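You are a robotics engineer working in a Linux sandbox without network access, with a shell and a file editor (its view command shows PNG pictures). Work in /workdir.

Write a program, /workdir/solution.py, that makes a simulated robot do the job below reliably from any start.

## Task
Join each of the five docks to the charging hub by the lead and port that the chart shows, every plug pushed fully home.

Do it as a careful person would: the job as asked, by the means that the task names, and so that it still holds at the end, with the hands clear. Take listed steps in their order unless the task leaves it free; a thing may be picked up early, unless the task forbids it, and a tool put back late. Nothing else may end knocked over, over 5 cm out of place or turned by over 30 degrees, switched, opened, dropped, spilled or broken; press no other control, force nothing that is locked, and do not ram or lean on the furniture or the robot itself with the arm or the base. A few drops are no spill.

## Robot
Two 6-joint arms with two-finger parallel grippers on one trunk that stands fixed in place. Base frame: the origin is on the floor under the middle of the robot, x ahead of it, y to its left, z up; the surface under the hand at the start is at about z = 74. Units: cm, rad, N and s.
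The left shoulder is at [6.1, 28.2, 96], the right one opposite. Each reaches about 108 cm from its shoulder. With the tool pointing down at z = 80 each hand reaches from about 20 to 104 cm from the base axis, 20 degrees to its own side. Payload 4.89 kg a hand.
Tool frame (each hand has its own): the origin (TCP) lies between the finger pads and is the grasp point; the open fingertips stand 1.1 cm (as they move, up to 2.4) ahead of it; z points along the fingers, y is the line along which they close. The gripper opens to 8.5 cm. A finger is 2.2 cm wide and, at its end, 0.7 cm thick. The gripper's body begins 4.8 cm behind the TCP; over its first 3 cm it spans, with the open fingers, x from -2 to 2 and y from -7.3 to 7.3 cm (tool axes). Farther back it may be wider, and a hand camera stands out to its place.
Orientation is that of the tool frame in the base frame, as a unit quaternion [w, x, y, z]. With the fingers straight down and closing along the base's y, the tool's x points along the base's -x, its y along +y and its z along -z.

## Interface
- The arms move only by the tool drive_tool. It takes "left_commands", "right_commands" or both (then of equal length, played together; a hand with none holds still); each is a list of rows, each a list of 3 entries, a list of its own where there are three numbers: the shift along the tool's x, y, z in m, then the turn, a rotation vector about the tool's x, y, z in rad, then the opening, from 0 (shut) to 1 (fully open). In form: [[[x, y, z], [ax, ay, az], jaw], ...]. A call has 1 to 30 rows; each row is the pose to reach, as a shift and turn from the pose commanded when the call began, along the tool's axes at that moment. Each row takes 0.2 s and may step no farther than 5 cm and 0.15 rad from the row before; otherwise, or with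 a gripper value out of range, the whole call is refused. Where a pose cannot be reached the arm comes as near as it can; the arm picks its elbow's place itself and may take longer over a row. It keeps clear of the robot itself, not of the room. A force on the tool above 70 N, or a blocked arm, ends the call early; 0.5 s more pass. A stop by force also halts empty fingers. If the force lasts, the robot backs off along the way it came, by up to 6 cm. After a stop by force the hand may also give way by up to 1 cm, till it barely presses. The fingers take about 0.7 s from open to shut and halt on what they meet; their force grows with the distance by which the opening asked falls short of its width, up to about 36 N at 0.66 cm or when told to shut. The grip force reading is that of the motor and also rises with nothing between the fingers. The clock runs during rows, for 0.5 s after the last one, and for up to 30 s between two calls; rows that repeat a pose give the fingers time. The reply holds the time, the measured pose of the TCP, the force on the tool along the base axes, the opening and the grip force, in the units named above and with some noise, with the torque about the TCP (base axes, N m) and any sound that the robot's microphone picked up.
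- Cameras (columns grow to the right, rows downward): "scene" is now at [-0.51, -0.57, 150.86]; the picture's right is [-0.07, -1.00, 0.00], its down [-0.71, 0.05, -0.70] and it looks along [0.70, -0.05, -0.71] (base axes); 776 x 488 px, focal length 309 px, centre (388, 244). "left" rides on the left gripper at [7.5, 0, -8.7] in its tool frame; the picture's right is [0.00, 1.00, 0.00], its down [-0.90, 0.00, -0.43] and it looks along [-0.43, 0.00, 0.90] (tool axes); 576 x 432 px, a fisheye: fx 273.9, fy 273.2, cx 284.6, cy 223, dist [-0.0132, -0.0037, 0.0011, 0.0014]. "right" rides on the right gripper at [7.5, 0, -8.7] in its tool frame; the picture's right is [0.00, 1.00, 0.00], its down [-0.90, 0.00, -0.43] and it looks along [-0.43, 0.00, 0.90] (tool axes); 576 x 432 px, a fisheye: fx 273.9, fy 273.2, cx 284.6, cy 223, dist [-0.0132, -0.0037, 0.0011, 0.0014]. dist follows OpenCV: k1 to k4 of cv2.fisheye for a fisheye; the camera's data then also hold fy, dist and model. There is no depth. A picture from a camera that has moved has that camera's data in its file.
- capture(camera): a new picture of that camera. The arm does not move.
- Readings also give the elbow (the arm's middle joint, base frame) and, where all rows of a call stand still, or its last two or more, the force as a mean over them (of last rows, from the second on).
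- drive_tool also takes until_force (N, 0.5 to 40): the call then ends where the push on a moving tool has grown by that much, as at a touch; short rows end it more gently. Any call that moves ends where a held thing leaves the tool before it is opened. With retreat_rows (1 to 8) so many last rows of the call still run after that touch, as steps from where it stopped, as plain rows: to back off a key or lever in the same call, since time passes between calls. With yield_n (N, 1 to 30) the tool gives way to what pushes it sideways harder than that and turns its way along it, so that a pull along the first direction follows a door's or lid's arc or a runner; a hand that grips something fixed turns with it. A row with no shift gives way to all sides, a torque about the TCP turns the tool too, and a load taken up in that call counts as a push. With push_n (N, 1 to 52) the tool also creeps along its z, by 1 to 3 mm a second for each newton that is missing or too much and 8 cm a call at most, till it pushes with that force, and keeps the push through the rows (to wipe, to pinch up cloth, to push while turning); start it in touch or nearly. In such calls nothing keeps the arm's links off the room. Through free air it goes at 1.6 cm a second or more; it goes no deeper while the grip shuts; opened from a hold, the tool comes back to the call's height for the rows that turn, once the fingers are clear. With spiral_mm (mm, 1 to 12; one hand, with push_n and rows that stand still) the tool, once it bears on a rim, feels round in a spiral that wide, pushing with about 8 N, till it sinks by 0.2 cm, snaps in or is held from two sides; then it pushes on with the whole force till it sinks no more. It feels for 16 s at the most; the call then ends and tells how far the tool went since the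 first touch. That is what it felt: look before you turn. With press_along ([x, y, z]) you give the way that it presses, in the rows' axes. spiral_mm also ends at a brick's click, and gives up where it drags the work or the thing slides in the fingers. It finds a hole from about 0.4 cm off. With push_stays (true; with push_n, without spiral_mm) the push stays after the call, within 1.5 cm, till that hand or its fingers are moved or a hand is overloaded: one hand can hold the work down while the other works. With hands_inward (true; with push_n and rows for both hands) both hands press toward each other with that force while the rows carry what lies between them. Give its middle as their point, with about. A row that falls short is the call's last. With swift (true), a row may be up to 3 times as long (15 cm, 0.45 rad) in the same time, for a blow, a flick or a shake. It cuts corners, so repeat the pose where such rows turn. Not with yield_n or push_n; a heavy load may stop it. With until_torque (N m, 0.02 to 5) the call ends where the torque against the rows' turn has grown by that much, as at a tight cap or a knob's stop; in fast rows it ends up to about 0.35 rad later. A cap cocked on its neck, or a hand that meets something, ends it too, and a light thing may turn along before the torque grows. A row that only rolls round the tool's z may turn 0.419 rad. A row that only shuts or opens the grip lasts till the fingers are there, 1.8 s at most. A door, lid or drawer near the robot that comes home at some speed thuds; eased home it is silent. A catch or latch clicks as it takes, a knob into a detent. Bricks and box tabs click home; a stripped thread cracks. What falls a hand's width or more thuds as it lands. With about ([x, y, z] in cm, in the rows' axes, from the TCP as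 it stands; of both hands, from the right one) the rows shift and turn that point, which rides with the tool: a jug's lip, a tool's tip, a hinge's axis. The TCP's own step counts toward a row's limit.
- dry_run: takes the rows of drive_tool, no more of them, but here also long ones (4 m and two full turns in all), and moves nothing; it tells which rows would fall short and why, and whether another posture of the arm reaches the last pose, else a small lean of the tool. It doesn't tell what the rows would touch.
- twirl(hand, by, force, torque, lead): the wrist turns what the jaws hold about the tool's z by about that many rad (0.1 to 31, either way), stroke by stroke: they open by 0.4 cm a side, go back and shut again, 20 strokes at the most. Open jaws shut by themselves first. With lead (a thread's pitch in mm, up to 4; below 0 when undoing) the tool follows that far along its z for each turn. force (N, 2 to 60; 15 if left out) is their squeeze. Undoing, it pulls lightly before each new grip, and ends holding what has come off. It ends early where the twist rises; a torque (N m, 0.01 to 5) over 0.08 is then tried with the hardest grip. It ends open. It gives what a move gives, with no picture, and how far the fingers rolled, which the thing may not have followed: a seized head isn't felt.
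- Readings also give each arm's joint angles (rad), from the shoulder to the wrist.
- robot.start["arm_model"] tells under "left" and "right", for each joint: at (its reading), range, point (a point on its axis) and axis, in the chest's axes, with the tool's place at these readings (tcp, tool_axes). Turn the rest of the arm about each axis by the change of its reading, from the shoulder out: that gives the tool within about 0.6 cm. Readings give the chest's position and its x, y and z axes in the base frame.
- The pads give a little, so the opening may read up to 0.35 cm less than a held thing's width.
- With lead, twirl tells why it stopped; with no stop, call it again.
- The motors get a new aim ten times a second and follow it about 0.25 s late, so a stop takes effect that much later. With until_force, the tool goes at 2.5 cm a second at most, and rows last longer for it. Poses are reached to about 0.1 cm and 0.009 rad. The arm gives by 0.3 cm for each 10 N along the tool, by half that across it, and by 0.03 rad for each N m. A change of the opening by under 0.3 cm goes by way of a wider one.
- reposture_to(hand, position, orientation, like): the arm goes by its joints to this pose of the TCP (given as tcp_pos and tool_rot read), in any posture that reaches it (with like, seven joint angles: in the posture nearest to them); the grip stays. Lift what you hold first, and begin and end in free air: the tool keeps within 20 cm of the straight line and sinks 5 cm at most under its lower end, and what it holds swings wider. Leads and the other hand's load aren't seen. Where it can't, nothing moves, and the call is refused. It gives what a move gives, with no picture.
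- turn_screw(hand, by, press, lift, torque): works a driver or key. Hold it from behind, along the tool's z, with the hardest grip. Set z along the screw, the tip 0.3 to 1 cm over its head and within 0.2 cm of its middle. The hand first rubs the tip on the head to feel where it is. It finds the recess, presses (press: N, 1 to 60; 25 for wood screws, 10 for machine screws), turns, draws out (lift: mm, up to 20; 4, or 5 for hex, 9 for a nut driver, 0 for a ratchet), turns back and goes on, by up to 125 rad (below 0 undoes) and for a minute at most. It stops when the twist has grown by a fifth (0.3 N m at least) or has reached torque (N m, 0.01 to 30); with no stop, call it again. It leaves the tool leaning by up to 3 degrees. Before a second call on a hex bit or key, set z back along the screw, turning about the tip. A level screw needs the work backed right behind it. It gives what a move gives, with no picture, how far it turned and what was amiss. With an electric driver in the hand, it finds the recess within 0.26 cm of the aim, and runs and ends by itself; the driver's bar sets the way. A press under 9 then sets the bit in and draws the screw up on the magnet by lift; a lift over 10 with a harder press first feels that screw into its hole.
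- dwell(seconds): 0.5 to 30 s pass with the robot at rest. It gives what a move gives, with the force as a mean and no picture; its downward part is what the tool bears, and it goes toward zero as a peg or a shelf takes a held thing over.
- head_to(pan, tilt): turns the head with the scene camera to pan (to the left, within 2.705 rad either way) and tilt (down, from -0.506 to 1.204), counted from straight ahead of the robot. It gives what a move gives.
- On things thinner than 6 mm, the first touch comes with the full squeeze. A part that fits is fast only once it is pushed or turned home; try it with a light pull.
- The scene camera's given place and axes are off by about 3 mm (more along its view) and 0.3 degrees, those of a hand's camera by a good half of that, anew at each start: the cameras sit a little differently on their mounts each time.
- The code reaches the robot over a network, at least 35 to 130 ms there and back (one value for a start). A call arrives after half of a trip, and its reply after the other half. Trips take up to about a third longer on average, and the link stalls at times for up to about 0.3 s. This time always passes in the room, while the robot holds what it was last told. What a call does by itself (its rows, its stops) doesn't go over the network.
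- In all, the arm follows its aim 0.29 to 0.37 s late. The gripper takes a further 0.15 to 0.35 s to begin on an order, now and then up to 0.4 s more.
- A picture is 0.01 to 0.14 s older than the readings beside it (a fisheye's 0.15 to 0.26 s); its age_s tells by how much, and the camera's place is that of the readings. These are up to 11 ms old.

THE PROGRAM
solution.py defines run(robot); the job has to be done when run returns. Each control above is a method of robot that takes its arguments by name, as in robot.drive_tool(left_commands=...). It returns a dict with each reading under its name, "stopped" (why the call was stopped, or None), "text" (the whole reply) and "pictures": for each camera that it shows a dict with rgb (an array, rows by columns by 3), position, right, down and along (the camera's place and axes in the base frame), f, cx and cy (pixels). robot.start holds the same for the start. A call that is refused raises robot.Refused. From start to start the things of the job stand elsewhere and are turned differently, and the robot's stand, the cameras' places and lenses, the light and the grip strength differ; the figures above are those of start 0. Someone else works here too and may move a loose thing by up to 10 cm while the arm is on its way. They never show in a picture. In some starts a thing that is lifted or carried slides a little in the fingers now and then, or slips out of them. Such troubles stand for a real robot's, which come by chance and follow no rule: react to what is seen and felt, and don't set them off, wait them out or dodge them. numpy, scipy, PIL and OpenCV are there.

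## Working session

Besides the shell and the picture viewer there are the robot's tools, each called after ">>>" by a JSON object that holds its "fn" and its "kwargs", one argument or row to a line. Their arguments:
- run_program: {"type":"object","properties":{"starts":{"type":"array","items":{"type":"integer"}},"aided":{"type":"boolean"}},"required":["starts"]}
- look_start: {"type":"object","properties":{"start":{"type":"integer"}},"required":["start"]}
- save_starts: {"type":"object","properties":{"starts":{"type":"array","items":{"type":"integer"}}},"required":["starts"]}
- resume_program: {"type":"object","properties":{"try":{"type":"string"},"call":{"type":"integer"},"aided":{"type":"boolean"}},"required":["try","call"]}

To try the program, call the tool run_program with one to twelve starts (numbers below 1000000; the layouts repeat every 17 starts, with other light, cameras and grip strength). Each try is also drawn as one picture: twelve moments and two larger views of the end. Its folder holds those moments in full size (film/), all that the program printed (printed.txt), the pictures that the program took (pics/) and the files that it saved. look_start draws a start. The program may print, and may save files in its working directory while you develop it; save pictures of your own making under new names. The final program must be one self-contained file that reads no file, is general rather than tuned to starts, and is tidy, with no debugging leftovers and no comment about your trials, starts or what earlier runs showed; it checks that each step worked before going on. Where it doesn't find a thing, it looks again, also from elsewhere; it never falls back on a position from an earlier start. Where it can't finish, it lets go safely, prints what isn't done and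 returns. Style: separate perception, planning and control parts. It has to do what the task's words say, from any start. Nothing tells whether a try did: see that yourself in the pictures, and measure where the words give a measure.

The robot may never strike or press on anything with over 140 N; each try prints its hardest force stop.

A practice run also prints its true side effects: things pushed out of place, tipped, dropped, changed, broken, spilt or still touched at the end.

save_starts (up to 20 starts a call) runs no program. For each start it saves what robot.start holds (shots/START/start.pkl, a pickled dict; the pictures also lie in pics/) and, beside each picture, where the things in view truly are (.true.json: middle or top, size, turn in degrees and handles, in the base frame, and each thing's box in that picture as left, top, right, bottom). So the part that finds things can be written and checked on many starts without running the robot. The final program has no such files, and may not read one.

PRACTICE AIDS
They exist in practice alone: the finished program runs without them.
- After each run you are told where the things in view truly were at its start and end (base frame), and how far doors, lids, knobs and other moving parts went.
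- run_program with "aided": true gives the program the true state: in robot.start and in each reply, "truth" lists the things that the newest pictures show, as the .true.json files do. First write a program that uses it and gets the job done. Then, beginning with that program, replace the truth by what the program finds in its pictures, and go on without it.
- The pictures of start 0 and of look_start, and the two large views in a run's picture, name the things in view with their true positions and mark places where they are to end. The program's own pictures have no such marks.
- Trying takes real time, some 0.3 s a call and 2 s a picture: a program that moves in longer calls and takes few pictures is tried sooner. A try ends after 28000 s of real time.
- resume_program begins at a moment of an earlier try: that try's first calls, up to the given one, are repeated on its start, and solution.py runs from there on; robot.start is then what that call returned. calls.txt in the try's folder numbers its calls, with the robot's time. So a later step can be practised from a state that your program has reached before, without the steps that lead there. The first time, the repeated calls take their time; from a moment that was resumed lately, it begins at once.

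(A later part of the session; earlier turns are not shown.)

```bash
cd /workdir && cat src/g_job.py
```

```text
# ---------------------------------------------------------------------------
# The job
# ---------------------------------------------------------------------------

MAX_ROUNDS = 60
MAX_ATTEMPTS = 12
HOME_GAP = 0.35


@dataclass
class Step:
    """Something that a hand can do with a plug: an action, the plan that it takes, and its cost."""
    action: Callable
    hand: Hand
    plug: Plug
    plan: Grasp | Drag
    cost: float


class Job:
    def __init__(self, robot):
        self.robot = robot
        self.hands = {side: Hand(robot, side) for side in SIDES}
        self.front = self.hub = None
        self.ports = []
        self.wiring = {}
        self.seated = set()
        self.attempts = Counter()
        self.awkward = set()
        self.random = np.random.default_rng(0)

    def pose_both(self, pose_of):
        move_together(self.robot, [(hand, pose_of(side)) for side, hand in self.hands.items()])

    def pose_one(self, hand, pose):
        """Takes one hand to a pose while the other makes room."""
        self.pose_both(lambda side: pose if side == hand.side else park_pose(side))

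    def look_both(self):
        return [hand.look() for hand in self.hands.values()]

    # Finding the ports and reading the chart

    def find_station(self):
        for rise in (0.0, 4.0, 8.0):
            self.pose_both(lambda side: overview_pose(side, rise))
            views = self.look_both()
            self.front = find_front(views)
            if self.front is not None:
                self.hub = find_hub(self.front, views)
                return
        raise Setback("the hub and the docks were not found")

    def measure_ports(self):
        views = []
        for farther in (0.0, 8.0, -5.0):
            for outward, *angles in ((30.0, 0.0, 0.75, 0.0), (19.0, -0.45, 0.55, 0.2)):
                self.pose_both(lambda side: close_up_pose(self.front, self.hub, side, outward + farther, *angles))
                views += self.look_both()
            for hand in self.hands.values():
                for outward, *angles in ((13.0, 0.45, 0.85, -0.2), (1.0, -0.1, 0.65, 0.0)):
                    self.pose_one(hand, close_up_pose(self.front, self.hub, hand.side, outward + farther / 2, *angles))
                    views.append(hand.look())
                self.pose_one(hand, overview_pose(hand.side))
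            located = locate_ports(views, self.front, self.hub)
            if located:
                self.ports, self.front, mounts = located
                for side, hand in self.hands.items():
                    hand.mount = mounts[side]
                return
        raise Setback("not all of the ports were found")

    def read_wiring(self):
        hand, views = self.hands["left" if self.hub < 0 else "right"], []
        for aside, height, before in CHART_VANTAGES:
            self.pose_one(hand, Pose(self.front.point(self.hub + aside, height, before), self.front.yaw, 1.15))
            views.append(hand.look())
            self.wiring = read_chart(views, self.front, self.hub, self.ports)
            if self.wiring:
                self.pose_one(hand, survey_pose(self.front, self.hub, hand.side))
                return
        raise Setback("the chart could not be read")

    # Choosing a plug

    def open_kinds(self, colour):
        return [kind for kind in KINDS if (colour, kind) not in self.seated]

    def seated_ports(self, colour):
        return [self.wiring[key] for key in self.seated if key[0] == colour]

    def survey(self, vantage):
        """The loose plugs, and the clutter on the table, as seen from one of several vantages."""
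        back, outward = SURVEY_VANTAGES[vantage % len(SURVEY_VANTAGES)]
        self.pose_both(lambda side: survey_pose(self.front, self.hub, side, back, outward))
        pictures = [LeadPicture(view, self.front) for view in self.look_both()]
        plugs = []
        for colour in filter(self.open_kinds, COLOURS):
            taken = [port.point - BODY_LENGTH / 2 * self.front.inward for port in self.seated_ports(colour)]
            plugs += loose_plugs(pictures, colour, self.open_kinds(colour), taken, FAIR_MISFIT + 0.05 * min(vantage, 5))
        return [plug for plug in plugs if self.attempts[plug.key] < MAX_ATTEMPTS], Clutter(pictures, self.front)

    def ranked(self, plugs, clutter):
        costs = order_costs(plugs, clutter, self.wiring, self.front)
        return sorted(plugs, key=lambda plug: costs[plug.key] + 0.5 * max(self.attempts[plug.key] - 2, 0))

    def hand_for(self, *poses):
        """The hand on whose side these poses lie, or else the other if only that one reaches them."""
        hands = sorted(self.hands.values(), key=lambda hand: -SIDES[hand.side] * sum(pose.tcp[1] for pose in poses))
        return next((hand for hand in hands if all(hand.reaches(pose) for pose in poses)), None)

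    def over(self, point):
        return Pose(point + 2.3 * UP, self.front.yaw, GRIP_LEAN)

    def look_round(self, hand, point):
        pictures = []
        for pose in inspection_poses(point, self.front):
            self.pose_one(hand, pose)
            pictures.append(LeadPicture(hand.look(), self.front))
        return pictures

    def inspect(self, hand, plug):
        """Looks at a plug from close by; returns its pose and the clutter round it."""
        pictures = self.look_round(hand, plug.centre)
        fits = fit_lying_plug(pictures, plug.colour, plug.centre, self.open_kinds(plug.colour))
        plug = min((refine_plug(pictures, fit) for fit in fits.values()), key=lambda fit: fit.misfit)
        if plug.misfit > FAIR_MISFIT:
            raise Setback(f"the {plug.colour} plug is not where it was seen")
        clutter = Clutter(pictures, self.front)
        reverse = replace(plug, yaw=wrap(plug.yaw + np.pi), pitch=-plug.pitch, roll=-plug.roll)
        if len(clutter.course(plug)) < 4 and len(clutter.course(reverse)) > 10:
            plug = reverse
        return plug, clutter

    def best_step(self, plug, close, far):
        """The cheapest of plugging a plug in as it lies, tipping it over and drawing it out; None if there is no room."""
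        port, tries = self.wiring[plug.key], self.attempts[plug.key]
        trapped = trapped_length(plug, port, close, far, {colour for colour, _ in self.seated}) if tries < 3 else 0.0
        grasp, tipping = plugging_grasp(plug, close, self.front), tipping_grasp(plug, close, self.front)
        drag = plan_drag(plug, close, far, self.front, port, next(iter(self.seated_ports(plug.colour)), None), trapped,
                         lambda: self.random.uniform(0.0, 3.0 * tries))
        options = []
        if grasp:
            cost = FAIR_DRAG if trapped or plug.key in self.awkward else 0.0
            options.append((cost, self.plug_in, grasp, (grasp.pose, self.over(port.point))))
        if tipping:
            options.append((FAIR_DRAG * (tries % 2), self.tip_over, tipping, (tipping.pose,)))
        if drag:
            options.append((drag.cost, self.draw_out, drag, (drag.grasp.pose, drag.goal)))
        for cost, action, plan, poses in sorted(options, key=lambda option: option[0]):
            hand = self.hand_for(*poses)
            if hand:
                return Step(action, hand, plug, plan, cost)
        return None

    def study(self, plug, far):
        """The best step for a plug, or None, and the colours of the leads in its way."""
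        here = self.over(plug.centre)
        hand = self.hand_for(here, self.over(self.wiring[plug.key].point)) or self.hand_for(here)
        if hand is None:
            raise Setback(f"the {plug.colour} plug is out of reach")
        plug, close = self.inspect(hand, plug)
        step = self.best_step(plug, close, far)
        if step is None or step.cost >= FAIR_DRAG:
            close.add(self.look_round(hand, np.vstack([plug.tail(8.0), close.course(plug)[12:24]])[-1]), self.front)
            step = self.best_step(plug, close, far)
        return step, leads_in_the_way(plug, close)

    def next_step(self, plugs, far):
        """A step for the first of these plugs; if that one is hard to get at, maybe for a lead that lies in its way."""
        steps, wanted = [], {plugs[0].colour}
        while (plug := next((plug for plug in plugs if plug.colour in wanted), None)) is not None:
            plugs = [other for other in plugs if other is not plug]
            try:
                step, in_the_way = self.study(plug, far)
            except Setback:
                step, in_the_way = None, set()
            if step is None:
                self.attempts[plug.key] += 1
            else:
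                steps.append(step)
                if step.cost <= FAIR_DRAG:
                    break
            wanted = in_the_way
        return min(steps, key=lambda step: step.cost, default=None)

    # Taking a plug

    def hover(self, hand, grasp):
        hand.jaw = grasp.opening / FULL_OPENING
        self.pose_one(hand, grasp.pose.shifted(HOVER * UP))

    def shut_on(self, hand, grasp, plug):
        """Comes down from over a grasp, feeling for anything in the way, and shuts the fingers."""
        if not (hand.move(grasp.pose.shifted(1.3 * UP), step=2.0, rest=1, until_force=4)
                and hand.settle(grasp.pose.shifted(0.9 * UP), 0.1, 3, until_force=4)):
            raise Snag(f"the fingers met something over the {plug.colour} lead")
        hand.settle(grasp.pose, 0.07, 3, until_force=4)
        if not hand.is_at(grasp.pose, 0.25):
            raise Snag(f"the fingers did not get down beside the {plug.colour} lead")
        hand.grip(0.0, rest=4)

    def take(self, hand, plug, grasp):
        self.hover(hand, grasp)
        picture = LeadPicture(hand.look(), self.front)
        if 0.3 + 1.5 * plug.misfit < Outline([picture], plug.colour, plug.centre).misfit(plug) < UNSEEN:
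            raise Setback(f"the {plug.colour} lead has been moved")
        self.shut_on(hand, grasp, plug)
        kind = min(self.open_kinds(plug.colour), key=lambda kind: abs(kind.width - hand.opening))
        if abs(kind.width - 0.02 - hand.opening) > 0.12:
            raise Snag(f"the fingers did not shut on the {plug.colour} plug alone")
        centre = hand.pose.tool.T @ (plug.centre - hand.pose.tcp) * [1, 0, 1]
        return Hold(plug.colour, kind, centre, hand.pose.lean + plug.pitch)

    def draw_out(self, hand, plug, drag):
        """Draws a plug by its cable to where the fingers can get at it."""
        self.hover(hand, drag.grasp)
        self.shut_on(hand, drag.grasp, plug)
        if not 0.1 < hand.opening < 0.9:
            raise Setback(f"the fingers missed the {plug.colour} cable")
        if hand.shift(0.8 * UP, step=1.0, until_force=4):
            hand.move(drag.goal.shifted(0.8 * UP), step=1.5, until_force=4)
        hand.move(hand.pose.at_height(drag.goal.tcp[2]), step=0.5, until_force=3)
        hand.grip(drag.grasp.opening)

    def tip_over(self, hand, plug, grasp):
        """Lays a plug flat that stands on its edge; from time to time toward the other side."""
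        self.hover(hand, grasp)
        self.shut_on(hand, grasp, plug)
        local = hand.pose.tool.T @ (plug.centre - hand.pose.tcp)
        roll = 0.75 * (-1) ** (self.attempts[plug.key] // 2)
        if hand.shift(0.9 * UP, step=1.0, until_force=4):
            hand.move(Pose.aiming(plug.centre + 0.9 * UP, local, hand.pose.yaw, hand.pose.lean, roll), 1.0, until_force=4)
        hand.grip(grasp.opening)

    # Plugging in

    def check_hold(self, hand, hold):
        if abs(hand.opening - hold.kind.width) > 0.25:
            raise Setback(f"the {hold.colour} plug slipped out of the fingers")

    def carry(self, hand, hold, pose):
        arrived = hand.move(pose, step=2.0, until_force=5)
        self.check_hold(hand, hold)
        if not (arrived and hand.is_at(pose, 0.8)):
            raise Snag(f"the {hold.colour} lead caught on the way")

    def bring(self, hand, hold, port):
        self.carry(hand, hold, hand.pose.shifted((TABLE_Z + CARRY_HEIGHT - hold.plug(hand.pose).centre[2]) * UP))
        self.carry(hand, hold, hold.facing(port, self.front, 2.0, CARRY_HEIGHT - PORT_HEIGHT))
        self.carry(hand, hold, hold.facing(port, self.front, 1.0))

    def push_home(self, hand):
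        missing = np.clip(PUSH_HOME + hand.force @ self.front.inward, 4.0, PUSH_HOME)
        hand.shift(1.2 * self.front.inward, step=0.15, until_force=float(missing))

    def insert(self, hand, hold, port):
        """Pushes a plug into its port till it snaps in; if it bears on the rim, feels round for the mouth."""
        for feeling, above in ((False, 0.0), (True, 0.1), (True, 0.45), (True, -0.25)):
            before = hold.facing(port, self.front, 0.35, above)
            hand.settle(before, 0.07, 5, until_force=8)
            mark = len(hand.sounds)
            hand.shift(1.9 * self.front.inward, step=0.15, until_force=4 if feeling else 18)
            if feeling:
                hand.feel_in(self.front.inward)
            depth = (hand.pose.place(hold.tip) - port.point) @ self.front.inward
            if hand.heard("snap", mark) or depth > hold.kind.shell_length - 0.15:
                self.push_home(hand)
            if hand.heard("snap", mark):
                return
            hand.shift(-(max(depth, 0.0) + 0.8) * self.front.inward, step=0.5)
            self.check_hold(hand, hold)
        raise Setback(f"the {hold.colour} plug did not go into its port")

    def let_go(self, hand):
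        hand.grip(hand.opening + 0.9, rest=4)
        hand.shift(2.5 * UP - 0.6 * self.front.inward, step=1.0, until_force=6)

    def put_back(self, hand, origin):
        """Lays the plug in the hand down where it was taken from, or as near to there as the lead allows."""
        hand.shift(-1.5 * self.front.inward, step=1.0, until_force=5)
        for pose in (hand.pose.at_height(origin.tcp[2] + CARRY_HEIGHT), origin.shifted(CARRY_HEIGHT * UP)):
            hand.move(pose, step=2.0, until_force=5)
        hand.move(hand.pose.at_height(origin.tcp[2] + 0.1), step=1.0, until_force=3)

    def plug_in(self, hand, plug, grasp):
        hold = self.take(hand, plug, grasp)
        try:
            self.bring(hand, hold, self.wiring[hold.key])
            self.insert(hand, hold, self.wiring[hold.key])
        except Setback:
            if hand.opening > 0.15:
                self.put_back(hand, grasp.pose)
            raise
        self.let_go(hand)
        self.seated.add(hold.key)
        self.secure(hand, hold.key)

    # Checking

    def push_again(self, hand, key, gap):
        """Takes hold of a plug in its port and pushes it home; tells whether it was there."""
        kind = key[1]
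        centre = self.wiring[key].point - (BODY_LENGTH / 2 + gap + 0.35) * self.front.inward
        grasp = Grasp.at(centre, self.front.yaw, GRIP_LEAN, centre[2] - kind.height / 2, kind.width + 1.0)
        hand.jaw = grasp.opening / FULL_OPENING
        self.pose_one(hand, grasp.pose.shifted(3.0 * UP))
        there = hand.move(grasp.pose, step=1.0, until_force=4) and hand.settle(grasp.pose, 0.1, 3, until_force=4)
        if there:
            hand.grip(0.0, rest=6, yield_n=2)
            there = abs(hand.opening - kind.width) < 0.2
        if there:
            self.push_home(hand)
        self.let_go(hand)
        return there

    def is_home(self, hand, key):
        """Looks whether a plug is fully home. One that stands out, sits askew or is hidden is pushed again."""
        port = self.wiring[key]
        for _ in range(2):
            self.pose_one(hand, seat_check_pose(port, self.front))
            view = hand.look()
            gap = seat_gap(view, self.front, port, key[0])
            if gap is None:
                return key in self.seated and self.push_again(hand, key, 0.2)
            if gap < HOME_GAP and sits_true(view, self.front, port, key[0]):
                return True
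            if not self.push_again(hand, key, gap):
                return False
        return True

    def secure(self, hand, key):
        self.seated = self.seated | {key} if self.is_home(hand, key) else self.seated - {key}

    def check_all(self):
        """Looks into every port and notes which plugs are home."""
        for hand in self.hands.values():
            hand.sounds.clear()
        for key, port in sorted(self.wiring.items(), key=lambda item: self.front.along(item[1].point)):
            self.secure(self.hands["left" if port.point[1] > 0 else "right"], key)

    # The course of the work

    def withdraw(self, hand):
        """Lets go of whatever the hand holds and lifts it clear of the leads."""
        if hand.jaw == 0.0:
            hand.grip(hand.opening + 1.0)
        if hand.pose.tcp[2] < TABLE_Z + 9.5:
            hand.move(hand.pose.at_height(TABLE_Z + 10.0), step=2.0, until_force=8)
        hand.move(Pose(hand.pose.at_height(TABLE_Z + 15.0).tcp - 3.0 * self.front.inward, self.front.yaw, GRIP_LEAN))
        hand.jaw = 1.0

    def carry_out(self, step):
        self.awkward.discard(step.plug.key)
        self.attempts[step.plug.key] += 1
        try:
            step.action(step.hand, step.plug, step.plan)
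        except Snag:
            self.awkward.add(step.plug.key)
        except Setback:
            pass
        self.withdraw(step.hand)

    def set_up(self):
        self.find_station()
        self.measure_ports()
        self.read_wiring()

    def work(self):
        self.set_up()
        vantage = idle = 0
        for _ in range(MAX_ROUNDS):
            before = len(self.seated)
            plugs, clutter = self.survey(vantage)
            step = self.next_step(self.ranked(plugs, clutter), clutter) if plugs else None
            if step:
                self.carry_out(step)
            idle = 0 if len(self.seated) > before else idle + 1
            vantage = vantage + 1 if step is None or idle > 3 else 0
            if len(self.seated) == len(self.wiring) or idle % 5 == 4 or any(h.heard("pop") for h in self.hands.values()):
                self.check_all()
            if len(self.seated) == len(self.wiring) or idle > 14:
                return

    def finish(self):
        """Takes both hands clear of the work and tells what is left undone."""
        for hand in self.hands.values():
            if self.front is not None and hand.pose.tcp[2] < TABLE_Z + 14.0:
                self.withdraw(hand)
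        self.pose_both(park_pose)
        for colour, kind in itertools.product(COLOURS, KINDS):
            if (colour, kind) not in self.seated:
                print(f"Not done: the {kind.name} plug of the {colour} lead is not home.")


def run(robot):
    job = Job(robot)
    for part in (job.work, job.finish):
        try:
            part()
        except (Setback, robot.Refused) as trouble:
            print(f"Stopped: {trouble}.")
```

```bash
cd /workdir && cat src/a_geom.py src/e_plan.py
```

```text
"""Joins five docks to a charging hub by the leads and ports that a chart shows.

Lengths are in cm, angles in rad and forces in N, in the robot's base frame.
The parts: geometry, perception, planning, control, and the job that uses them.
"""
import functools
import itertools
from collections import Counter
from collections.abc import Callable
from dataclasses import dataclass, field, replace

import cv2
import numpy as np
from scipy import ndimage
from scipy.optimize import least_squares, linear_sum_assignment
from scipy.spatial import cKDTree
from scipy.spatial.transform import Rotation

# ---------------------------------------------------------------------------
# Dimensions and geometry
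# ---------------------------------------------------------------------------

UP = np.array([0.0, 0.0, 1.0])
SIDES = {"left": 1.0, "right": -1.0}
COLOURS = ("blue", "yellow", "white", "green", "red")
TABLE_Z = 74.0
PORT_HEIGHT = 4.0
BODY_LENGTH = 2.6
EDGE_ROUNDING = 0.12
SLEEVE_LENGTH = 0.9
CABLE_RADIUS = 0.2
CABLE_LENGTH = 40.0
FINGER_REACH = 2.4
FINGER_WIDTH = 2.2
FINGER_THICKNESS = 0.7
FULL_OPENING = 8.5
MOUNT_SPREAD = np.array([0.15, 0.15, 0.25, 0.003, 0.003, 0.003])


@dataclass(frozen=True)
class Kind:
    """The shape of a plug: its moulded body and the metal shell ahead of it."""
    name: str
    width: float
    height: float
    shell_width: float
    shell_height: float
    shell_length: float


WIDE = Kind("wide", 1.7, 0.9, 1.2, 0.45, 0.9)
SMALL = Kind("small", 1.4, 0.8, 0.85, 0.3, 0.7)
KINDS = (WIDE, SMALL)


def turn(axis, angle):
    return Rotation.from_euler(axis, angle).as_matrix()


def heading(yaw):
    return np.array([np.cos(yaw), np.sin(yaw), 0.0])


def bearing(vector):
    return np.arctan2(vector[1], vector[0])


def unit(vector):
    return vector / max(np.linalg.norm(vector), 1e-9)


def wrap(angle):
    return (angle + np.pi) % (2 * np.pi) - np.pi


def tool_axes(yaw, lean, roll=0.0):
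    """Tool axes for fingers that point down, leant forward toward the heading yaw."""
    return turn("z", yaw) @ turn("x", roll) @ turn("y", -lean) @ np.diag([-1.0, 1.0, -1.0])


@dataclass
class Pose:
    """A pose of the tool: its TCP and the angles that tool_axes takes."""
    tcp: np.ndarray
    yaw: float = 0.0
    lean: float = 0.0
    roll: float = 0.0

    @classmethod
    def of(cls, tcp, tool):
        yaw, roll, pitch = Rotation.from_matrix(tool @ tool_axes(0.0, 0.0)).as_euler("ZXY")
        return cls(np.array(tcp, float), yaw, -pitch, roll)

    @classmethod
    def aiming(cls, target, local, yaw, lean, roll=0.0):
        """The pose with these angles in which the tool's point local lies at target."""
        return cls(target - tool_axes(yaw, lean, roll) @ local, yaw, lean, roll)

    @property
    def angles(self):
        return np.array([self.yaw, self.lean, self.roll])

    @property
    def tool(self):
        return tool_axes(*self.angles)

    def place(self, local):
        return self.tcp + np.asarray(local) @ self.tool.T

    def shifted(self, shift):
        return Pose(self.tcp + shift, *self.angles)

    def at_height(self, z):
        return self.shifted((z - self.tcp[2]) * UP)

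    def toward(self, other, share):
        return Pose(self.tcp + share * (other.tcp - self.tcp), *(self.angles + share * (other.angles - self.angles)))


def box_corners(low, high):
    return np.array(list(itertools.product(*zip(low, high))), float)


class View:
    """A picture from a hand's fisheye camera, with that camera's place and axes."""

    LENS_RADIUS = 1.07

    def __init__(self, picture, side, pose, opening, mount):
        self.rgb = np.asarray(picture["rgb"], np.float32)
        self.side, self.pose, self.opening = side, pose, opening
        self.focal = np.array([picture["f"], picture["fy"]], float)
        self.middle = np.array([picture["cx"], picture["cy"]], float)
        self.dist = np.asarray(picture["dist"], float)
        u, _, vt = np.linalg.svd(np.array([picture[k] for k in ("right", "down", "along")], float))
        self.given = np.asarray(picture["position"], float), u @ vt
        self.remount(mount)
        self.clear = self._clear_pixels()

    def _clear_pixels(self):
        """Marks the pixels that lie inside the lens's circle and are not hidden by the hand."""
        gap, tip = self.opening / 2, FINGER_REACH - 1.2 * (self.opening / FULL_OPENING) ** 3
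        pad = box_corners([-1.2, gap - 0.1, tip - 4.5], [1.2, gap + 1.4, tip + 0.1])
        links = box_corners([-2.0, max(gap - 1.0, 0.0), -7.8], [1.3, gap + 3.2, tip - 3.5])
        palm = box_corners([-2.0, -4.0, -7.8], [1.4, 4.0, -4.8])
        hidden = np.zeros(self.rgb.shape[:2], np.uint8)
        for part in (pad, pad * [1, -1, 1], links, links * [1, -1, 1], palm):
            cv2.fillConvexPoly(hidden, cv2.convexHull(self.project(self.pose.place(part)).astype(np.int32)), 1)
        inside = np.linalg.norm((self.pixels() - self.middle) / self.focal, axis=-1) < self.LENS_RADIUS
        return ndimage.binary_erosion(inside & (hidden == 0), iterations=3)

    def remount(self, mount):
        """Corrects the given camera pose by a shift and a turn in the camera's own axes."""
        position, axes = self.given
        self.position = position + mount[:3] @ axes
        self.axes = Rotation.from_rotvec(mount[3:]).as_matrix() @ axes
        return self

    def _stretch(self, angle):
        return 1 + angle ** 2 * np.polyval(self.dist[::-1], angle ** 2)

    def project(self, points):
        local = (np.asarray(points, float) - self.position) @ self.axes.T
        radius = np.maximum(np.hypot(local[..., 0], local[..., 1]), 1e-9)
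        angle = np.minimum(np.arctan2(radius, local[..., 2]), 1.6)
        scale = angle * self._stretch(angle) / radius
        return self.middle + self.focal * local[..., :2] * scale[..., None]

    def rays(self, pixels):
        flat = (np.asarray(pixels, float) - self.middle) / self.focal
        radius = np.maximum(np.linalg.norm(flat, axis=-1, keepdims=True), 1e-9)
        angle = radius
        for _ in range(4):
            angle = radius / self._stretch(angle)
        return np.concatenate([flat * np.sin(angle) / radius, np.cos(angle)], axis=-1) @ self.axes

    def on_level(self, pixels, z):
        """Where the rays of these pixels meet the level plane at z, and how far away that is."""
        rays = self.rays(pixels)
        distance = (z - self.position[2]) / np.minimum(rays[..., 2], -0.05)
        return self.position + rays * distance[..., None], distance

    def pixels(self):
        return np.indices(self.rgb.shape[:2])[::-1].transpose(1, 2, 0).astype(float)

    def sees(self, pixels):
        limits = np.array(self.clear.shape[::-1]) - 1
        pixels = np.clip(np.round(pixels), 0, limits).astype(int)
        return self.clear[pixels[..., 1], pixels[..., 0]]

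    def sample(self, points):
        """The picture's colours at a grid of points in the room, and which of them are seen."""
        pixels = self.project(points).astype(np.float32)
        return cv2.remap(self.rgb, pixels[..., 0], pixels[..., 1], cv2.INTER_LINEAR), self.sees(pixels)


def grid(origin, across, down, columns, rows):
    """Points origin + c * across + r * down, as an array of rows by columns by 3."""
    return origin + np.multiply.outer(rows, down)[:, None] + np.multiply.outer(columns, across)[None]


# ---------------------------------------------------------------------------
# Planning
# ---------------------------------------------------------------------------

GRIP_LEAN = 0.3
HOVER = 7.0
CARRY_HEIGHT = 6.2
PUSH_HOME = 22.0
FAIR_DRAG = 25.0
SURVEY_VANTAGES = ((0.0, 0.0), (11.0, 0.0), (-5.0, -9.0), (4.0, 14.0))
CHART_VANTAGES = ((0, 32, 13), (-6, 37, 8), (6, 38, 9), (-10, 30, 14), (12, 33, 17))

HAND_OUTLINE = np.vstack([box_corners([-1.1, -2.4, 0.0], [1.1, 2.4, 2.4]),
                          box_corners([-1.8, -5.0, -7.8], [1.8, 5.0, -3.0]),
                          box_corners([-3.8, -3.8, -16.0], [3.8, 3.8, -8.5]),
                          box_corners([-5.0, -5.0, -30.0], [5.0, 5.0, -16.0]),
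                          box_corners([4.0, -2.5, -13.0], [10.0, 2.5, -7.0])])


def clear_of_front(pose, front, margin=0.3):
    return front.before(pose.place(HAND_OUTLINE)).min() > margin


def park_pose(side):
    return Pose(np.array([45.0, 43.0 * SIDES[side], 100.0]), 0.0, 0.15)


def overview_pose(side, rise=0.0):
    return Pose(np.array([56.0 - rise, 20.0 * SIDES[side], 93.0 + rise]), 0.0, 0.75)


def close_up_pose(front, hub, side, outward, yaw, lean, roll):
    """A pose that looks at the ports so far outward from the hub's middle; mirrored for the right hand."""
    sign = SIDES[side]
    target = front.point(hub - sign * outward, PORT_HEIGHT)
    return Pose.aiming(target, [1.0, 0.0, 12.0], front.yaw + sign * yaw, lean, sign * roll)


def survey_pose(front, hub, side, back=0.0, outward=0.0):
    along = hub + 2.0 - SIDES[side] * (22.0 + outward)
    return Pose(front.point(along, 22.0, 19.0 + back), front.yaw, 0.25)


def inspection_poses(point, front):
    """Three poses from which a point on the table is seen close by, from different directions."""
    poses = [Pose.aiming(point, [2.2, 0.0, 11.5], front.yaw, lean, roll)
             for lean, roll in ((0.75, 0.0), (0.12, 0.38), (0.12, -0.38))]
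    return [pose.shifted(min(0.0, front.before(pose.tcp) - 3.5) * front.inward) for pose in poses]


def seat_check_pose(port, front):
    return Pose.aiming(port.point, [1.2, 0.0, 10.5], front.yaw, 0.4)


@dataclass
class Grasp:
    """Where the tool goes to take something, and how wide the fingers are open on the way down."""
    pose: Pose
    opening: float

    @classmethod
    def at(cls, point, yaw, lean, floor, opening):
        """A grasp with the middle of the fingertips over a point and their lowest corner at floor."""
        pose = Pose.aiming(point, [0.0, 0.0, FINGER_REACH], wrap(yaw), lean)
        drop = FINGER_REACH * np.cos(lean) + FINGER_WIDTH / 2 * abs(np.sin(lean)) + 0.02
        return cls(pose.at_height(floor + drop), opening)

    def hits(self, points, margin=CABLE_RADIUS + 0.08):
        """How many of these points on cables lie where the fingers come down, or between them."""
        tip, slope = self.pose.place([0.0, 0.0, FINGER_REACH]), np.tan(self.pose.lean)
        x, y, z = ((points - tip) @ turn("z", self.pose.yaw)).T
        rise = np.maximum(z, 0.0)
        return int(((z > slope * np.maximum(x, -FINGER_WIDTH / 2) - CABLE_RADIUS)
                    & (x < FINGER_WIDTH / 2 + margin) & (x > -FINGER_WIDTH / 2 - margin - slope * rise)
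                    & (np.abs(y) < self.opening / 2 + FINGER_THICKNESS + margin + 0.2 * rise)).sum())

    def is_free(self, points, margin=CABLE_RADIUS + 0.08):
        return self.hits(points, margin) < 5


def usual_grasp(plug, forward=-0.2, gap=0.55):
    floor = max(TABLE_Z + 0.12, plug.centre[2] - plug.kind.height / 2)
    return Grasp.at(plug.place([forward, 0.0, 0.0]), plug.yaw, GRIP_LEAN - plug.pitch, floor, plug.breadth + 2 * gap)


def feasible(pose, front):
    return abs(pose.yaw) < 2.4 and clear_of_front(pose, front)


def plugging_grasp(plug, clutter, front):
    """A grasp that is firm enough to push the plug home and touches no cable, or None."""
    if abs(plug.roll) > 0.3 or abs(plug.pitch) > 0.2:
        return None
    points = clutter.apart_from(plug)
    grasps = (usual_grasp(plug, forward, gap) for gap in (0.55, 0.3) for forward in (-0.2, 0.1, -0.5))
    return next((grasp for grasp in grasps if feasible(grasp.pose, front) and grasp.is_free(points)), None)


def tipping_grasp(plug, clutter, front):
    """A grasp by which a plug that stands on its edge can be tipped over, or None."""
    if not plug.on_edge:
        return None
    points = clutter.apart_from(plug)
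    for yaw in sorted((plug.yaw, plug.yaw + np.pi), key=lambda yaw: abs(wrap(yaw - front.yaw))):
        grasp = Grasp.at(plug.centre, yaw, 0.1, TABLE_Z + 0.5, 2.4)
        if feasible(grasp.pose, front) and front.before(plug.centre) > 12.0 and grasp.is_free(points, 0.8):
            return grasp
    return None


def ground_distance(points):
    """A function that tells how near a set of places comes to these points, as seen from above."""
    tree = cKDTree(np.vstack([points[:, :2], [[0.0, 0.0]]]))
    return lambda places: tree.query(np.reshape(places, (-1, 3))[:, :2])[0].min()


def cable_exit(port, front):
    return port.point - (BODY_LENGTH + SLEEVE_LENGTH) * front.inward


def trapped_length(plug, port, close, far, anchored):
    """How far back a plug's cable runs under an anchored lead that the plug would be carried over; 0 if it does not."""
    course, length = close.course(plug), 0.0
    for colour in anchored - {plug.colour}:
        points = close.apart_from(plug, colours=[colour])
        if ground_distance(np.vstack([points, far.points[colour]]))(np.linspace(plug.centre, port.point, 100)) < 0.4:
            for k, place in enumerate(course, 1):
                offsets = points - place
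                if ((np.linalg.norm(offsets[:, :2], axis=1) < 0.5) & (offsets[:, 2] > 0.15)).sum() > 4:
                    length = max(length, k * COURSE_STEP)
    return length


def leads_in_the_way(plug, clutter):
    """The colours of the leads that lie over or beside a plug or the first part of its cable."""
    course = clutter.course(plug)
    places = np.vstack([plug.centre, plug.tail(), course[:16]])
    return {colour for colour in COLOURS if ground_distance(clutter.apart_from(plug, course, [colour]))(places) < 2.0}


@dataclass
class Drag:
    """A grasp on a cable, and the pose to which it is drawn so that its plug trails into the open."""
    grasp: Grasp
    goal: Pose
    cost: float


def trailing(plug, start, end):
    """How a plug ends up whose cable is drawn straight from start to end."""
    centre = plug.centre * [1, 1, 0]
    length = np.linalg.norm(centre - start)
    for point in np.linspace(start, end, 12):
        centre = point + length * unit(centre - point)
    return Plug(plug.colour, plug.kind, centre + resting_height(plug.kind, 0.0) * UP, bearing(centre - end))


def cable_grasps(course, points, front, trapped):
    """The best few grasps on a cable: each with the length up to it, the cable's heading there, and a cost."""
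    options = []
    for k in range(2, len(course) - 2):
        reach, tangent = (k + 1) * COURSE_STEP, bearing(course[k - 2] - course[k + 2])
        yaw = min((tangent, tangent + np.pi), key=lambda yaw: abs(wrap(yaw - front.yaw)))
        floor = max(TABLE_Z + 0.02, course[k][2] - 0.7)
        grasp = Grasp.at(course[k], yaw, 0.04, floor, 1.3)
        cost = (0.4 * reach + 3.0 * (floor - TABLE_Z) + FAIR_DRAG * (reach < trapped) + 4.0 * (not grasp.is_free(points, 0.7))
                + (0.0 if grasp.is_free(points) else 30.0 + 0.3 * grasp.hits(points)))
        if feasible(grasp.pose, front):
            options.append((grasp, reach, tangent, cost))
    chosen = []
    for option in sorted(options, key=lambda option: option[3]):
        if all(abs(option[1] - other[1]) > 2.0 for other in chosen):
            chosen.append(option)
    return chosen[:4]


def plan_drag(plug, close, far, front, port, anchor, trapped, chance):
    """The best way to draw a plug out by its cable, or None.

    anchor is the port of the lead's other end if that is in; chance() is added to each cost, to try other ways.
    """
    course = close.course(plug)
    points = close.apart_from(plug, course)
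    distant = far.apart_from(plug, course)
    around = np.vstack([points, distant[np.linalg.norm(distant - plug.centre, axis=1) > 14.0]])
    to_any, to_raised = ground_distance(around), ground_distance(around[around[:, 2] > TABLE_Z + 0.9])
    drags = []
    for grasp, reach, tangent, grasp_cost in cable_grasps(course, points, front, trapped):
        start = grasp.pose.tcp * [1, 1, 0]
        for swing, length in itertools.product(np.arange(-1.5, 1.51, 0.25), np.arange(4.0, 23.0, 2.0)):
            end = start + length * heading(tangent + np.pi + swing)
            landed = trailing(plug, start, end)
            turned = np.clip(wrap(landed.yaw - tangent), -1.2, 1.2)
            goal = Grasp.at(end, grasp.pose.yaw + turned, grasp.pose.lean, TABLE_Z + 0.2, grasp.opening).pose
            taut = anchor and np.linalg.norm((end - cable_exit(anchor, front))[:2]) > CABLE_LENGTH - reach - 5.0
            if taut or not feasible(goal, front):
                continue
            path, ahead = np.linspace(start, end, 24), front.before(landed.centre)
            cost = (grasp_cost + 0.25 * length + abs(swing) + 2.0 * abs(wrap(landed.yaw - front.yaw))
                    + 6.0 * max(0.0, 4.0 - to_any(landed.centre))
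                    + 5.0 * max(0.0, 1.5 - to_any(np.linspace(landed.centre, end, 20)))
                    + 12.0 * max(0.0, 2.2 - to_raised(path[2:])) + 2.0 * max(0.0, 1.5 - to_any(path[2:]))
                    + 0.6 * max(0.0, 13.0 - ahead) + 1.0 * max(0.0, ahead - 26.0)
                    + 0.005 * front.along(landed.centre - port.point) ** 2
                    + 20.0 * (not feasible(usual_grasp(landed).pose, front)))
            drags.append(Drag(grasp, goal, cost + chance()))
    return min(drags, key=lambda drag: drag.cost, default=None)


@dataclass
class Hold:
    """How a plug sits in the fingers: its middle in the tool's frame, and the lean that makes it level."""
    colour: str
    kind: Kind
    centre: np.ndarray
    lean: float

    @property
    def key(self):
        return self.colour, self.kind

    @property
    def tip(self):
        forward = tool_axes(0.0, self.lean).T @ heading(0.0)
        return self.centre + (BODY_LENGTH / 2 + self.kind.shell_length) * forward

    def plug(self, pose):
        return Plug(self.colour, self.kind, pose.place(self.centre), pose.yaw, self.lean - pose.lean, pose.roll)

    def facing(self, port, front, before, above=0.0):
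        """The pose that holds the plug's tip so far before and above a port's mouth."""
        return Pose.aiming(port.point - before * front.inward + above * UP, self.tip, front.yaw, self.lean)


def expected_course(start, end, end_way, front):
    """Roughly how a cable will run from a plug that is home to its other end, which it leaves toward end_way."""
    t = np.linspace(0.0, 1.0, 60)[:, None]
    for bulge in np.arange(2.0, 30.0):
        course = ((1 - t) ** 2 * ((1 - t) * start + 3 * t * (start - bulge * front.inward))
                  + t ** 2 * (t * end + 3 * (1 - t) * (end + bulge * end_way)))
        if np.linalg.norm(np.diff(course, axis=0), axis=1).sum() > CABLE_LENGTH - 3.0:
            break
    return course


class Prospect:
    """How a lead will lie once those of its loose plugs that are taken have been plugged in."""

    def __init__(self, colour, loose, taken, clutter, wiring, front):
        self.foreseen, self.dragged = bool(taken), 0.0
        self.plugs = {plug.kind: plug for plug in loose if plug.kind not in taken}
        exits = {kind: cable_exit(wiring[colour, kind], front) for kind in KINDS}
        if not taken:
            points = clutter.points[colour]
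        elif not self.plugs:
            points = expected_course(*exits.values(), -front.inward, front)
        else:
            (plug,), (kind,) = self.plugs.values(), taken
            bend = plug.tail(8.0)
            line = (exits[kind] - bend) * [1, 1, 0]
            self.dragged = max(0.0, np.linalg.norm(line) + 13.0 - CABLE_LENGTH)
            if self.dragged > 2.0:
                plug = trailing(plug, bend * [1, 1, 0], (bend + (self.dragged - 2.0) * unit(line)) * [1, 1, 0])
            self.plugs = {plug.kind: plug}
            points = expected_course(exits[kind], plug.tail(), -heading(plug.yaw), front)[:45]
        self.distance = ground_distance(points)

    @functools.lru_cache(maxsize=None)
    def burying(self, other, kind):
        """How likely this lead is in the way of a plug in another prospect."""
        plug = other.plugs[kind]
        if not self.foreseen:
            return 0.0 if other is self else ramp(-self.distance(plug.centre), -2.5 - other.foreseen, -1.5)
        over_cable = 0.0 if other is self else ramp(-self.distance(np.linspace(plug.tail(), plug.tail(8.0), 9)), -3, -1)
        return max(ramp(-self.distance(plug.centre), -5.5, -2.0), 0.6 * over_cable)


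def order_costs(plugs, clutter, wiring, front):
    """For each loose plug, the least trouble that is foreseen for the rest of the job if it is taken next."""
    loose = {colour: [plug for plug in plugs if plug.colour == colour] for colour in COLOURS}

    @functools.lru_cache(maxsize=None)
    def prospect(colour, taken):
        return Prospect(colour, loose[colour], taken, clutter, wiring, front)

    def trouble(plug, done):
        prospects = {colour: prospect(colour, frozenset(k for c, k in done if c == colour)) for colour in COLOURS}
        own = prospects.pop(plug.colour)
        buried = sum(other.burying(own, plug.kind) for other in (own, *prospects.values()))
        half_done = sum(len(other.plugs) == 1 for other in prospects.values())
        return (buried * (2.0 if len(own.plugs) == 1 else 1.0) + min(0.15 * own.dragged, 1.5) + 0.1 * half_done
                + least_trouble(done | {plug.key}))

    @functools.lru_cache(maxsize=None)
    def least_trouble(done):
        return min((trouble(plug, done) for plug in plugs if plug.key not in done), default=0.0)

    return {plug.key: trouble(plug, frozenset()) + 0.004 * front.before(plug.centre) for plug in plugs}
```

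```bash
cd /workdir && diff -r src src_015b; diff -r src src_015; ls runs | tail -15; ./lg.sh '015_start27' '015_start25'; grep -n "THUD\|thud" runs/015_start27/log.txt | cut -c1-400
```

```text
014_start13
014_start14
014_start16
014_start26
014_start7
015_start12
015_start13
015_start24
015_start25
015_start26
015_start27
015_start28
015_start31
015_start33
015_start40
== 015_start27 seated 10 calls 522 t 826.4 cpu 46  ws rs rw~THUD#113  ww rw ys bw
  #250 L72 yw? trap8.0 draw30 trap8.0 draw35 bs? draw8 DRAG l:bs  yw~ yw~bs
  #373 L102 yw? trap14.0 plug25 trap14.0 draw25 DRAG l:yw  gs gw yw CHECKED
== 015_start25 seated 10 calls 505 t 847.0 cpu 53  rs
  #57 L22 rw? r:rw miss SPIRALmiss SPIRALmiss SPIRALmiss Setback('the red plug did not go into its port')  rw yw bs~bs bw ys ww~ ws~gs gw ws ww CHECKED
143: #113 t184.0 l n12 Pose([60.91 27.86 96.09] [-0.    0.25  0.01]) F [ 0.2  0.3 -0. ] w 8.51  heard: thud
```

```bash
cd /workdir && sed -n 108,160p runs/015_start27/log.txt | cut -c1-220; ls runs/015_start27; cat sh.py | head -40
```

```text
    < seat_gap 0.10
    < seat_skew 0.00
    < seat_overhang -0.04
   < is_home True
  > withdraw [right]
   #88 t142.4 r n1 Pose([ 73.95 -17.61  88.9 ] [-0.   0.3 -0. ]) F [ 0.1 -0.9  0.4] w 2.22  
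 #90 look29 left 
 #91 look30 right 
 SURVEY bw(68,40,0.4 m0.02 c4.99) bs(71,32,0.4 m0.01 c4.74) yw(69,24,0.2 m0.04 c4.90) ys(71,17,0.2 m0.04 c3.84) ww(76,6,0.3 m0.02 c3.59) gw(61,-19,-0.3 m0.01 c7.44) gs(59,-27,-0.3 m0.01 c3.88) rw(69,6,0.5 m0.07 c3.44)
 > study [Plug(red wide [69.49  6.49 74.45] y0.53 p0.00 r0.00 m0.07) .]
  > inspect [left Plug(red wide [69.49  6.49 74.45] y0.53 p0.00 r0.00 m0.07)]
   #95 look31 left 
   #97 look32 left 
   #99 look33 left 
  < inspect [Plug(red wide [69.49  6.56 74.45] y0.55 p0.00 r0.00 m0.07) .]
    TRUE ([69.5, 6.6, 74.4], 0.54)
  > best_step [Plug(red wide [69.49  6.56 74.45] y0.55 p0.00 r0.00 m0.07) . .]
   < trapped_length 0.00
   < plan_drag Drag(Grasp(Pose([66.28  4.53 76.48] [0.6  0.04 0.  ]) o1.30) -> Pose([58.27  5.74 76.66] [-0.04  0.04  0.  ]) c7.5)
  < best_step Step(draw_out l:rw c8)
 < study [Step(draw_out l:rw c8) {'white'}]
 > carry_out [Step(draw_out l:rw c8)]
  > draw_out [left Plug(red wide [69.49  6.56 74.45] y0.55 p0.00 r0.00 m0.07) Drag(Grasp(Pose([66.28  4.53 76.48] [0.6  0.04 0.  ]) o1.30) -> Pose([58.27  5.74 76.66] [-0.04  0.04  0.  ]) c7.5)]
   > shut_on [left Grasp(Pose([66.28  4.53 76.48] [0.6  0.04 0.  ]) o1.30) Plug(red wide [69.49  6.56 74.45] y0.55 p0.00 r0.00 m0.07)]
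    #103 t163.4 l n4 Pose([66.28  4.49 77.76] [ 0.6   0.04 -0.  ]) F [-0.7  0.2  0.2] w 1.3 [4] 
    #104 t164.5 l n2 Pose([66.28  4.59 77.42] [ 0.6   0.04 -0.  ]) F [-0.5 -0.3  0. ] w 1.3 [4] 
    #105 t165.8 l n3 Pose([66.3   4.5  76.47] [0.6  0.05 0.01]) F [ 0.7 -0.1  0.2] w 1.3 [4] 
    #106 t168.0 l n5 Pose([66.3   4.5  76.47] [0.59 0.05 0.01]) F [0.1 0.  0. ] w 0.28  
   #107 t169.0 l n1 Pose([66.28  4.57 77.25] [0.59 0.05 0.01]) F [ 0.1  0.  -0.5] w 0.28 [4] 
   #108 t173.0 l n6 Pose([58.24  5.7  77.53] [-0.04  0.04 -0.  ]) F [-0.7 -0.1  0.7] w 0.28 [4] 
   #109 t174.1 l n2 Pose([58.24  5.7  76.63] [-0.04  0.04 -0.  ]) F [ 0.   0.3 -0.1] w 0.28 [3] 
   #110 t175.8 l n3 Pose([58.24  5.7  76.63] [-0.04  0.04 -0.  ]) F [ 0.2  0.  -0.1] w 1.28  
  > withdraw [left]
   #111 t179.5 l n4 Pose([58.3   5.73 83.99] [-0.04  0.04 -0.  ]) F [-0.4  0.7 -0.2] w 1.28 [8] 
   #112 t180.8 l n3 Pose([55.29  5.75 89.02] [ 0.   0.3 -0. ]) F [-0.3  0.   0. ] w 1.28  
 #113 t184.0 l n12 Pose([60.91 27.86 96.09] [-0.    0.25  0.01]) F [ 0.2  0.3 -0. ] w 8.51  heard: thud
 #114 look34 left 
 #115 look35 right 
 SURVEY bw(68,40,0.4 m0.01 c4.54) bs(71,32,0.4 m0.01 c4.26) yw(69,24,0.2 m0.04 c4.62) ys(71,17,0.2 m0.04 c3.36) ww(76,6,0.3 m0.03 c2.94) gw(61,-19,-0.3 m0.01 c6.56) gs(59,-27,-0.3 m0.01 c3.41) rw(62,9,1.1 m0.08 c3.46)
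 > study [Plug(white wide [76.06  5.64 74.45] y0.30 p0.00 r0.00 m0.03) .]
  > inspect [left Plug(white wide [76.06  5.64 74.45] y0.30 p0.00 r0.00 m0.03)]
   #119 look36 left 
   #121 look37 left 
   #123 look38 left 
  < inspect [Plug(white wide [76.04  5.6  74.45] y0.30 p0.00 r0.00 m0.02) .]
    TRUE ([76.1, 5.6, 74.4], 0.3)
  > best_step [Plug(white wide [76.04  5.6  74.45] y0.30 p0.00 r0.00 m0.02) . .]
   < trapped_length 0.00
   < plugging_grasp Grasp(Pose([75.18  5.32 76.76] [0.3 0.3 0. ]) o2.80)
   < plan_drag Drag(Grasp(Pose([72.43  4.44 76.48] [0.35 0.04 0.  ]) o1.30) -> Pose([62.38  3.45 76.66] [0.12 0.04 0.  ]) c3.8)
  < best_step Step(plug_in l:ww c0)
 < study [Step(plug_in l:ww c0) set()]
 > carry_out [Step(plug_in l:ww c0)]
calls.txt
film
film.png
log.pkl
log.txt
pics
printed.txt
solution.py
import sys
from dev import *
r=Run(sys.argv[1]); cols=int(sys.argv[2]); ims=[]
for a in sys.argv[3:]:
    z=a.endswith('z'); i=int(a.rstrip('z')); im=r.view(i).rgb
    im=255*(im/255)**0.8
    im=cv2.resize(im[110:290,155:415],None,fx=1.77,fy=1.77,interpolation=cv2.INTER_CUBIC) if z else im[:318,58:518]
    im=np.ascontiguousarray(im[::-1,::-1]); cv2.putText(im,str(i),(4,18),0,.6,(255,255,0),2); ims.append(im)
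save('v/a.png',tile(ims,cols))
```

```bash
cd /workdir && awk '/^#57 /{f=1} f{print} /^#112 /{exit}' runs/015_start25/log.txt | cut -c1-230 | head -120
```

```text
(no output)
```

```bash
cd /workdir && python3 sh.py 015_start27 3 31 32 33 34 36 37; ls runs/015_start27/film; grep -n "" runs/015_start27/calls.txt | sed -n 100,118p | cut -c1-200; grep -n "#5[5-9] \|#[6-9][0-9] " runs/015_start25/log.txt | cut -c1-260 | head -70
```

```text
00_0s.png
01_43s.png
02_70s.png
03_107s.png
04_153s.png
05_195s.png
06_274s.png
07_343s.png
08_474s.png
09_653s.png
10_729s.png
11_827s.png
100:100 157.0 s dry_run
101:101 157.1 s dry_run
102:102 160.2 s drive_tool
103:103 163.4 s drive_tool
104:104 164.5 s drive_tool
105:105 165.8 s drive_tool
106:106 168.0 s drive_tool
107:107 169.0 s drive_tool
108:108 173.0 s drive_tool
109:109 174.1 s drive_tool
110:110 175.8 s drive_tool
111:111 179.5 s drive_tool
112:112 180.8 s drive_tool
113:113 184.0 s drive_tool
114:114 184.0 s capture
115:115 184.1 s capture
116:116 185.3 s dry_run
117:117 185.3 s dry_run
118:118 188.5 s drive_tool
64: #56 look20 left 
65: #57 look21 right 
69:   #61 look22 right 
70:   #63 look23 right 
71:   #65 look24 right 
83:    #69 look25 right 
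85:     #70 t116.1 r n4 Pose([76.29  3.53 78.23] [ 0.2  0.3 -0. ]) F [ 0.  -1.   0.5] w 2.86 [4] 
86:     #71 t117.3 r n3 Pose([76.3   3.42 77.49] [ 0.2  0.3 -0. ]) F [-0.1  0.  -1. ] w 2.86 [4] 
87:     #72 t118.5 r n2 Pose([76.27  3.43 77.65] [0.2  0.3  0.01]) F [-0.1 -0.6 -1.3] w 2.86 [4] 
88:     #73 t119.7 r n3 Pose([76.26  3.47 76.85] [ 0.2  0.3 -0. ]) F [-0.8 -0.1 -0.2] w 2.86 [4] 
89:     #74 t120.8 r n2 Pose([76.25  3.46 76.75] [ 0.2  0.3 -0. ]) F [ 0.1 -0.4 -0.2] w 2.86 [4] 
90:     #75 t123.1 r n5 Pose([76.26  3.46 76.64] [ 0.2  0.3 -0. ]) F [ 0.  -0.1  0.3] w 1.71  
92:   #76 look26 right TRUE red wide plug [76.2, 3.5, 74.5] tilt 86 local [0.69 0.05 2.03]
94:    #77 t126.2 r n3 Pose([76.33  3.5  82.33] [ 0.2  0.3 -0. ]) F [ 0.1 -0.1 -0.4] w 1.71 [5] 
95:    #78 t131.4 r n6 Pose([80.11 -7.21 82.39] [-0.   0.3 -0. ]) F [0.3 0.6 0.1] w 1.71 [5] 
96:    #79 t133.1 r n2 Pose([81.29 -7.16 80.25] [0.   0.3  0.01]) F [ 0.1 -0.4  0.6] w 1.71 [5] 
97:   #80 look27 right TRUE red wide plug [81.2, -7.2, 78.1] tilt 86 local [ 0.72 -0.05  2.03]
99:    #81 t134.4 r n3 Pose([81.81 -7.1  80.1 ] [-0.    0.3  -0.01]) F [-0.7  0.1  0.4] w 1.71 [8] 
100:    #82 t137.7 r n13 Pose([83.26 -7.09 80.2 ] [-0.    0.29 -0.01]) F [-14.9  -3.1   4.5] w 1.71 [18] 
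101:    #83 t138.9 r n9 Pose([83.26 -7.09 80.2 ] [-0.    0.29 -0.01]) F [-3.4 -0.6  3.2] w 1.71 [7.10] stopped in row 3 (right hand): FORCE
102:    #84 t140.4 r n4 Pose([81.56 -7.01 80.16] [-0.    0.3  -0.01]) F [-0.4  0.4 -0.6] w 1.71  
103:    #85 t141.5 r n2 Pose([81.86 -7.12 80.22] [-0.    0.31  0.  ]) F [ 0.6 -0.5  0.8] w 1.71 [8] 
104:    #86 t144.4 r n13 Pose([83.11 -7.13 80.16] [-0.    0.31  0.  ]) F [ 1.  -0.2 -0.9] w 1.71 [4] stopped in row 12 (right hand): FORCE
105:    #87 t153.0 r n2 Pose([83.38 -7.17 80.33] [0.   0.22 0.01]) F [-8.9  0.9  0.8] w 1.71 [20 5 [-0.95 0.00 0.31]] the right tool went since the first touch: [0.26, -0.05, 0.15] stopped in row 2 (right hand): it sank and bears again, or is held from two sid
106:    #88 t154.5 r n9 Pose([83.4  -7.16 80.34] [0.   0.22 0.01]) F [-2.6 -0.2  0.2] w 1.71 [13.14] stopped in row 5 (right hand): FORCE
107:    #89 t156.1 r n4 Pose([81.67 -7.14 80.37] [0.   0.22 0.01]) F [0.9 0.2 0.9] w 1.67  
108:    #90 t157.2 r n2 Pose([81.83 -7.17 80.65] [0.  0.3 0. ]) F [ 0.4 -0.5 -0.5] w 1.67 [8] 
109:    #91 t159.7 r n13 Pose([82.87 -7.18 80.58] [0.  0.3 0. ]) F [-2.1  0.5 -0.3] w 1.67 [4] stopped in row 10 (right hand): FORCE
110:    #92 t167.6 r n2 Pose([83.54 -7.1  80.53] [-0.    0.15 -0.01]) F [-10.9  -0.1   1.2] w 1.67 [20 5 [-0.96 -0.00 0.30]] the right tool went since the first touch: [0.63, 0.05, -0.09] stopped in row 2 (right hand): it sank and bears again, or is held from 
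111:    #93 t169.0 r n9 Pose([83.54 -7.1  80.53] [-0.    0.15 -0.01]) F [-1.4 -0.7  0.9] w 1.67 [11.11] stopped in row 4 (right hand): FORCE
112:    #94 t170.4 r n4 Pose([81.8  -7.08 80.44] [-0.    0.15 -0.01]) F [ 0.   0.  -0.3] w 1.67  
113:    #95 t171.7 r n3 Pose([81.85 -7.17 79.92] [-0.   0.3  0. ]) F [ 0.   0.8 -0.5] w 1.67 [8] 
114:    #96 t174.2 r n13 Pose([82.92 -7.13 79.92] [-0.   0.3  0. ]) F [-0.8 -0.3  0.7] w 1.67 [4] stopped in row 10 (right hand): FORCE
115:    #97 t186.6 r n2 Pose([83.36 -7.23 80.33] [0.   0.24 0.02]) F [-8.6  0.6  0.8] w 1.67 [20 5 [-0.96 -0.00 0.29]] the right tool went since the first touch: [0.43, -0.13, 0.44] stopped in row 2 (right hand): it sank and bears again, or is held from two si
116:    #98 t188.0 r n9 Pose([83.36 -7.23 80.33] [0.   0.25 0.02]) F [-0.9  0.2  1.8] w 1.67 [13.39] stopped in row 4 (right hand): FORCE
117:    #99 t189.5 r n4 Pose([81.56 -7.24 80.31] [0.   0.24 0.02]) F [ 0.3 -0.6  0.1] w 1.67  
```

View /workdir/v/a.png

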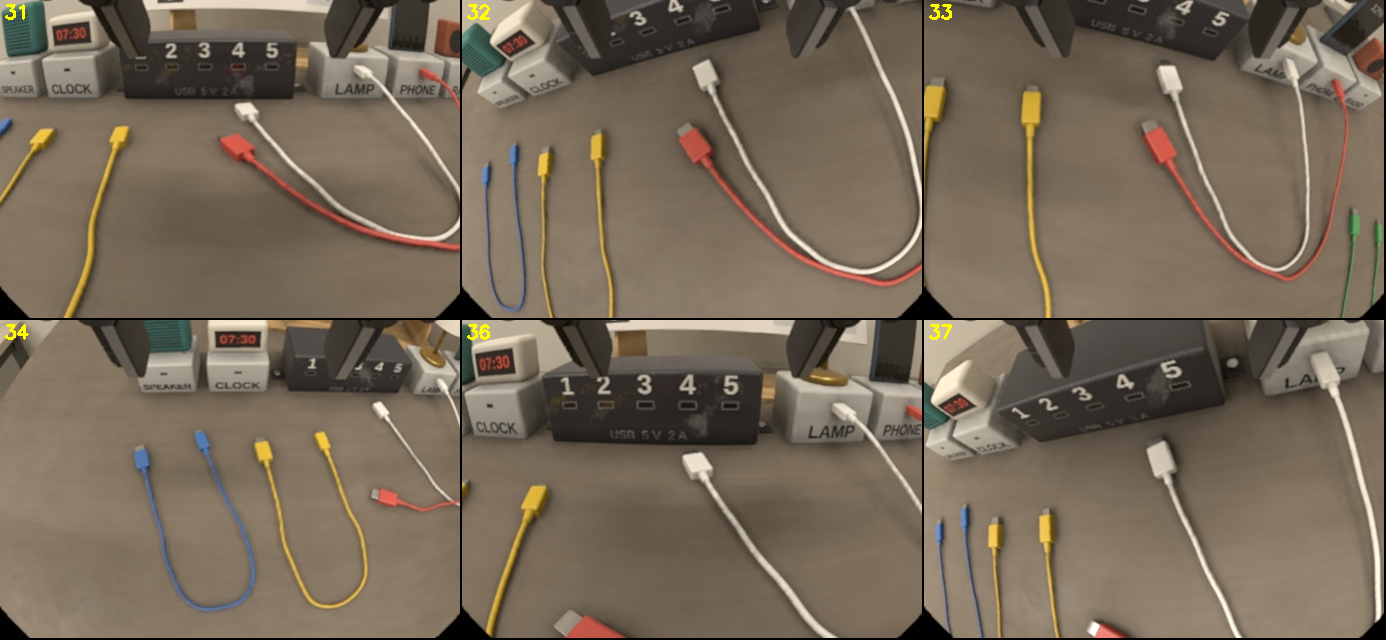

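```bash
cd /workdir && cat > solution.py <<'E'
def run(robot):
    print(robot.start["text"][:600])
    robot.capture(camera="left")
    robot.capture(camera="right")
    robot.capture(camera="scene")
E
```

```text
(no output)
```

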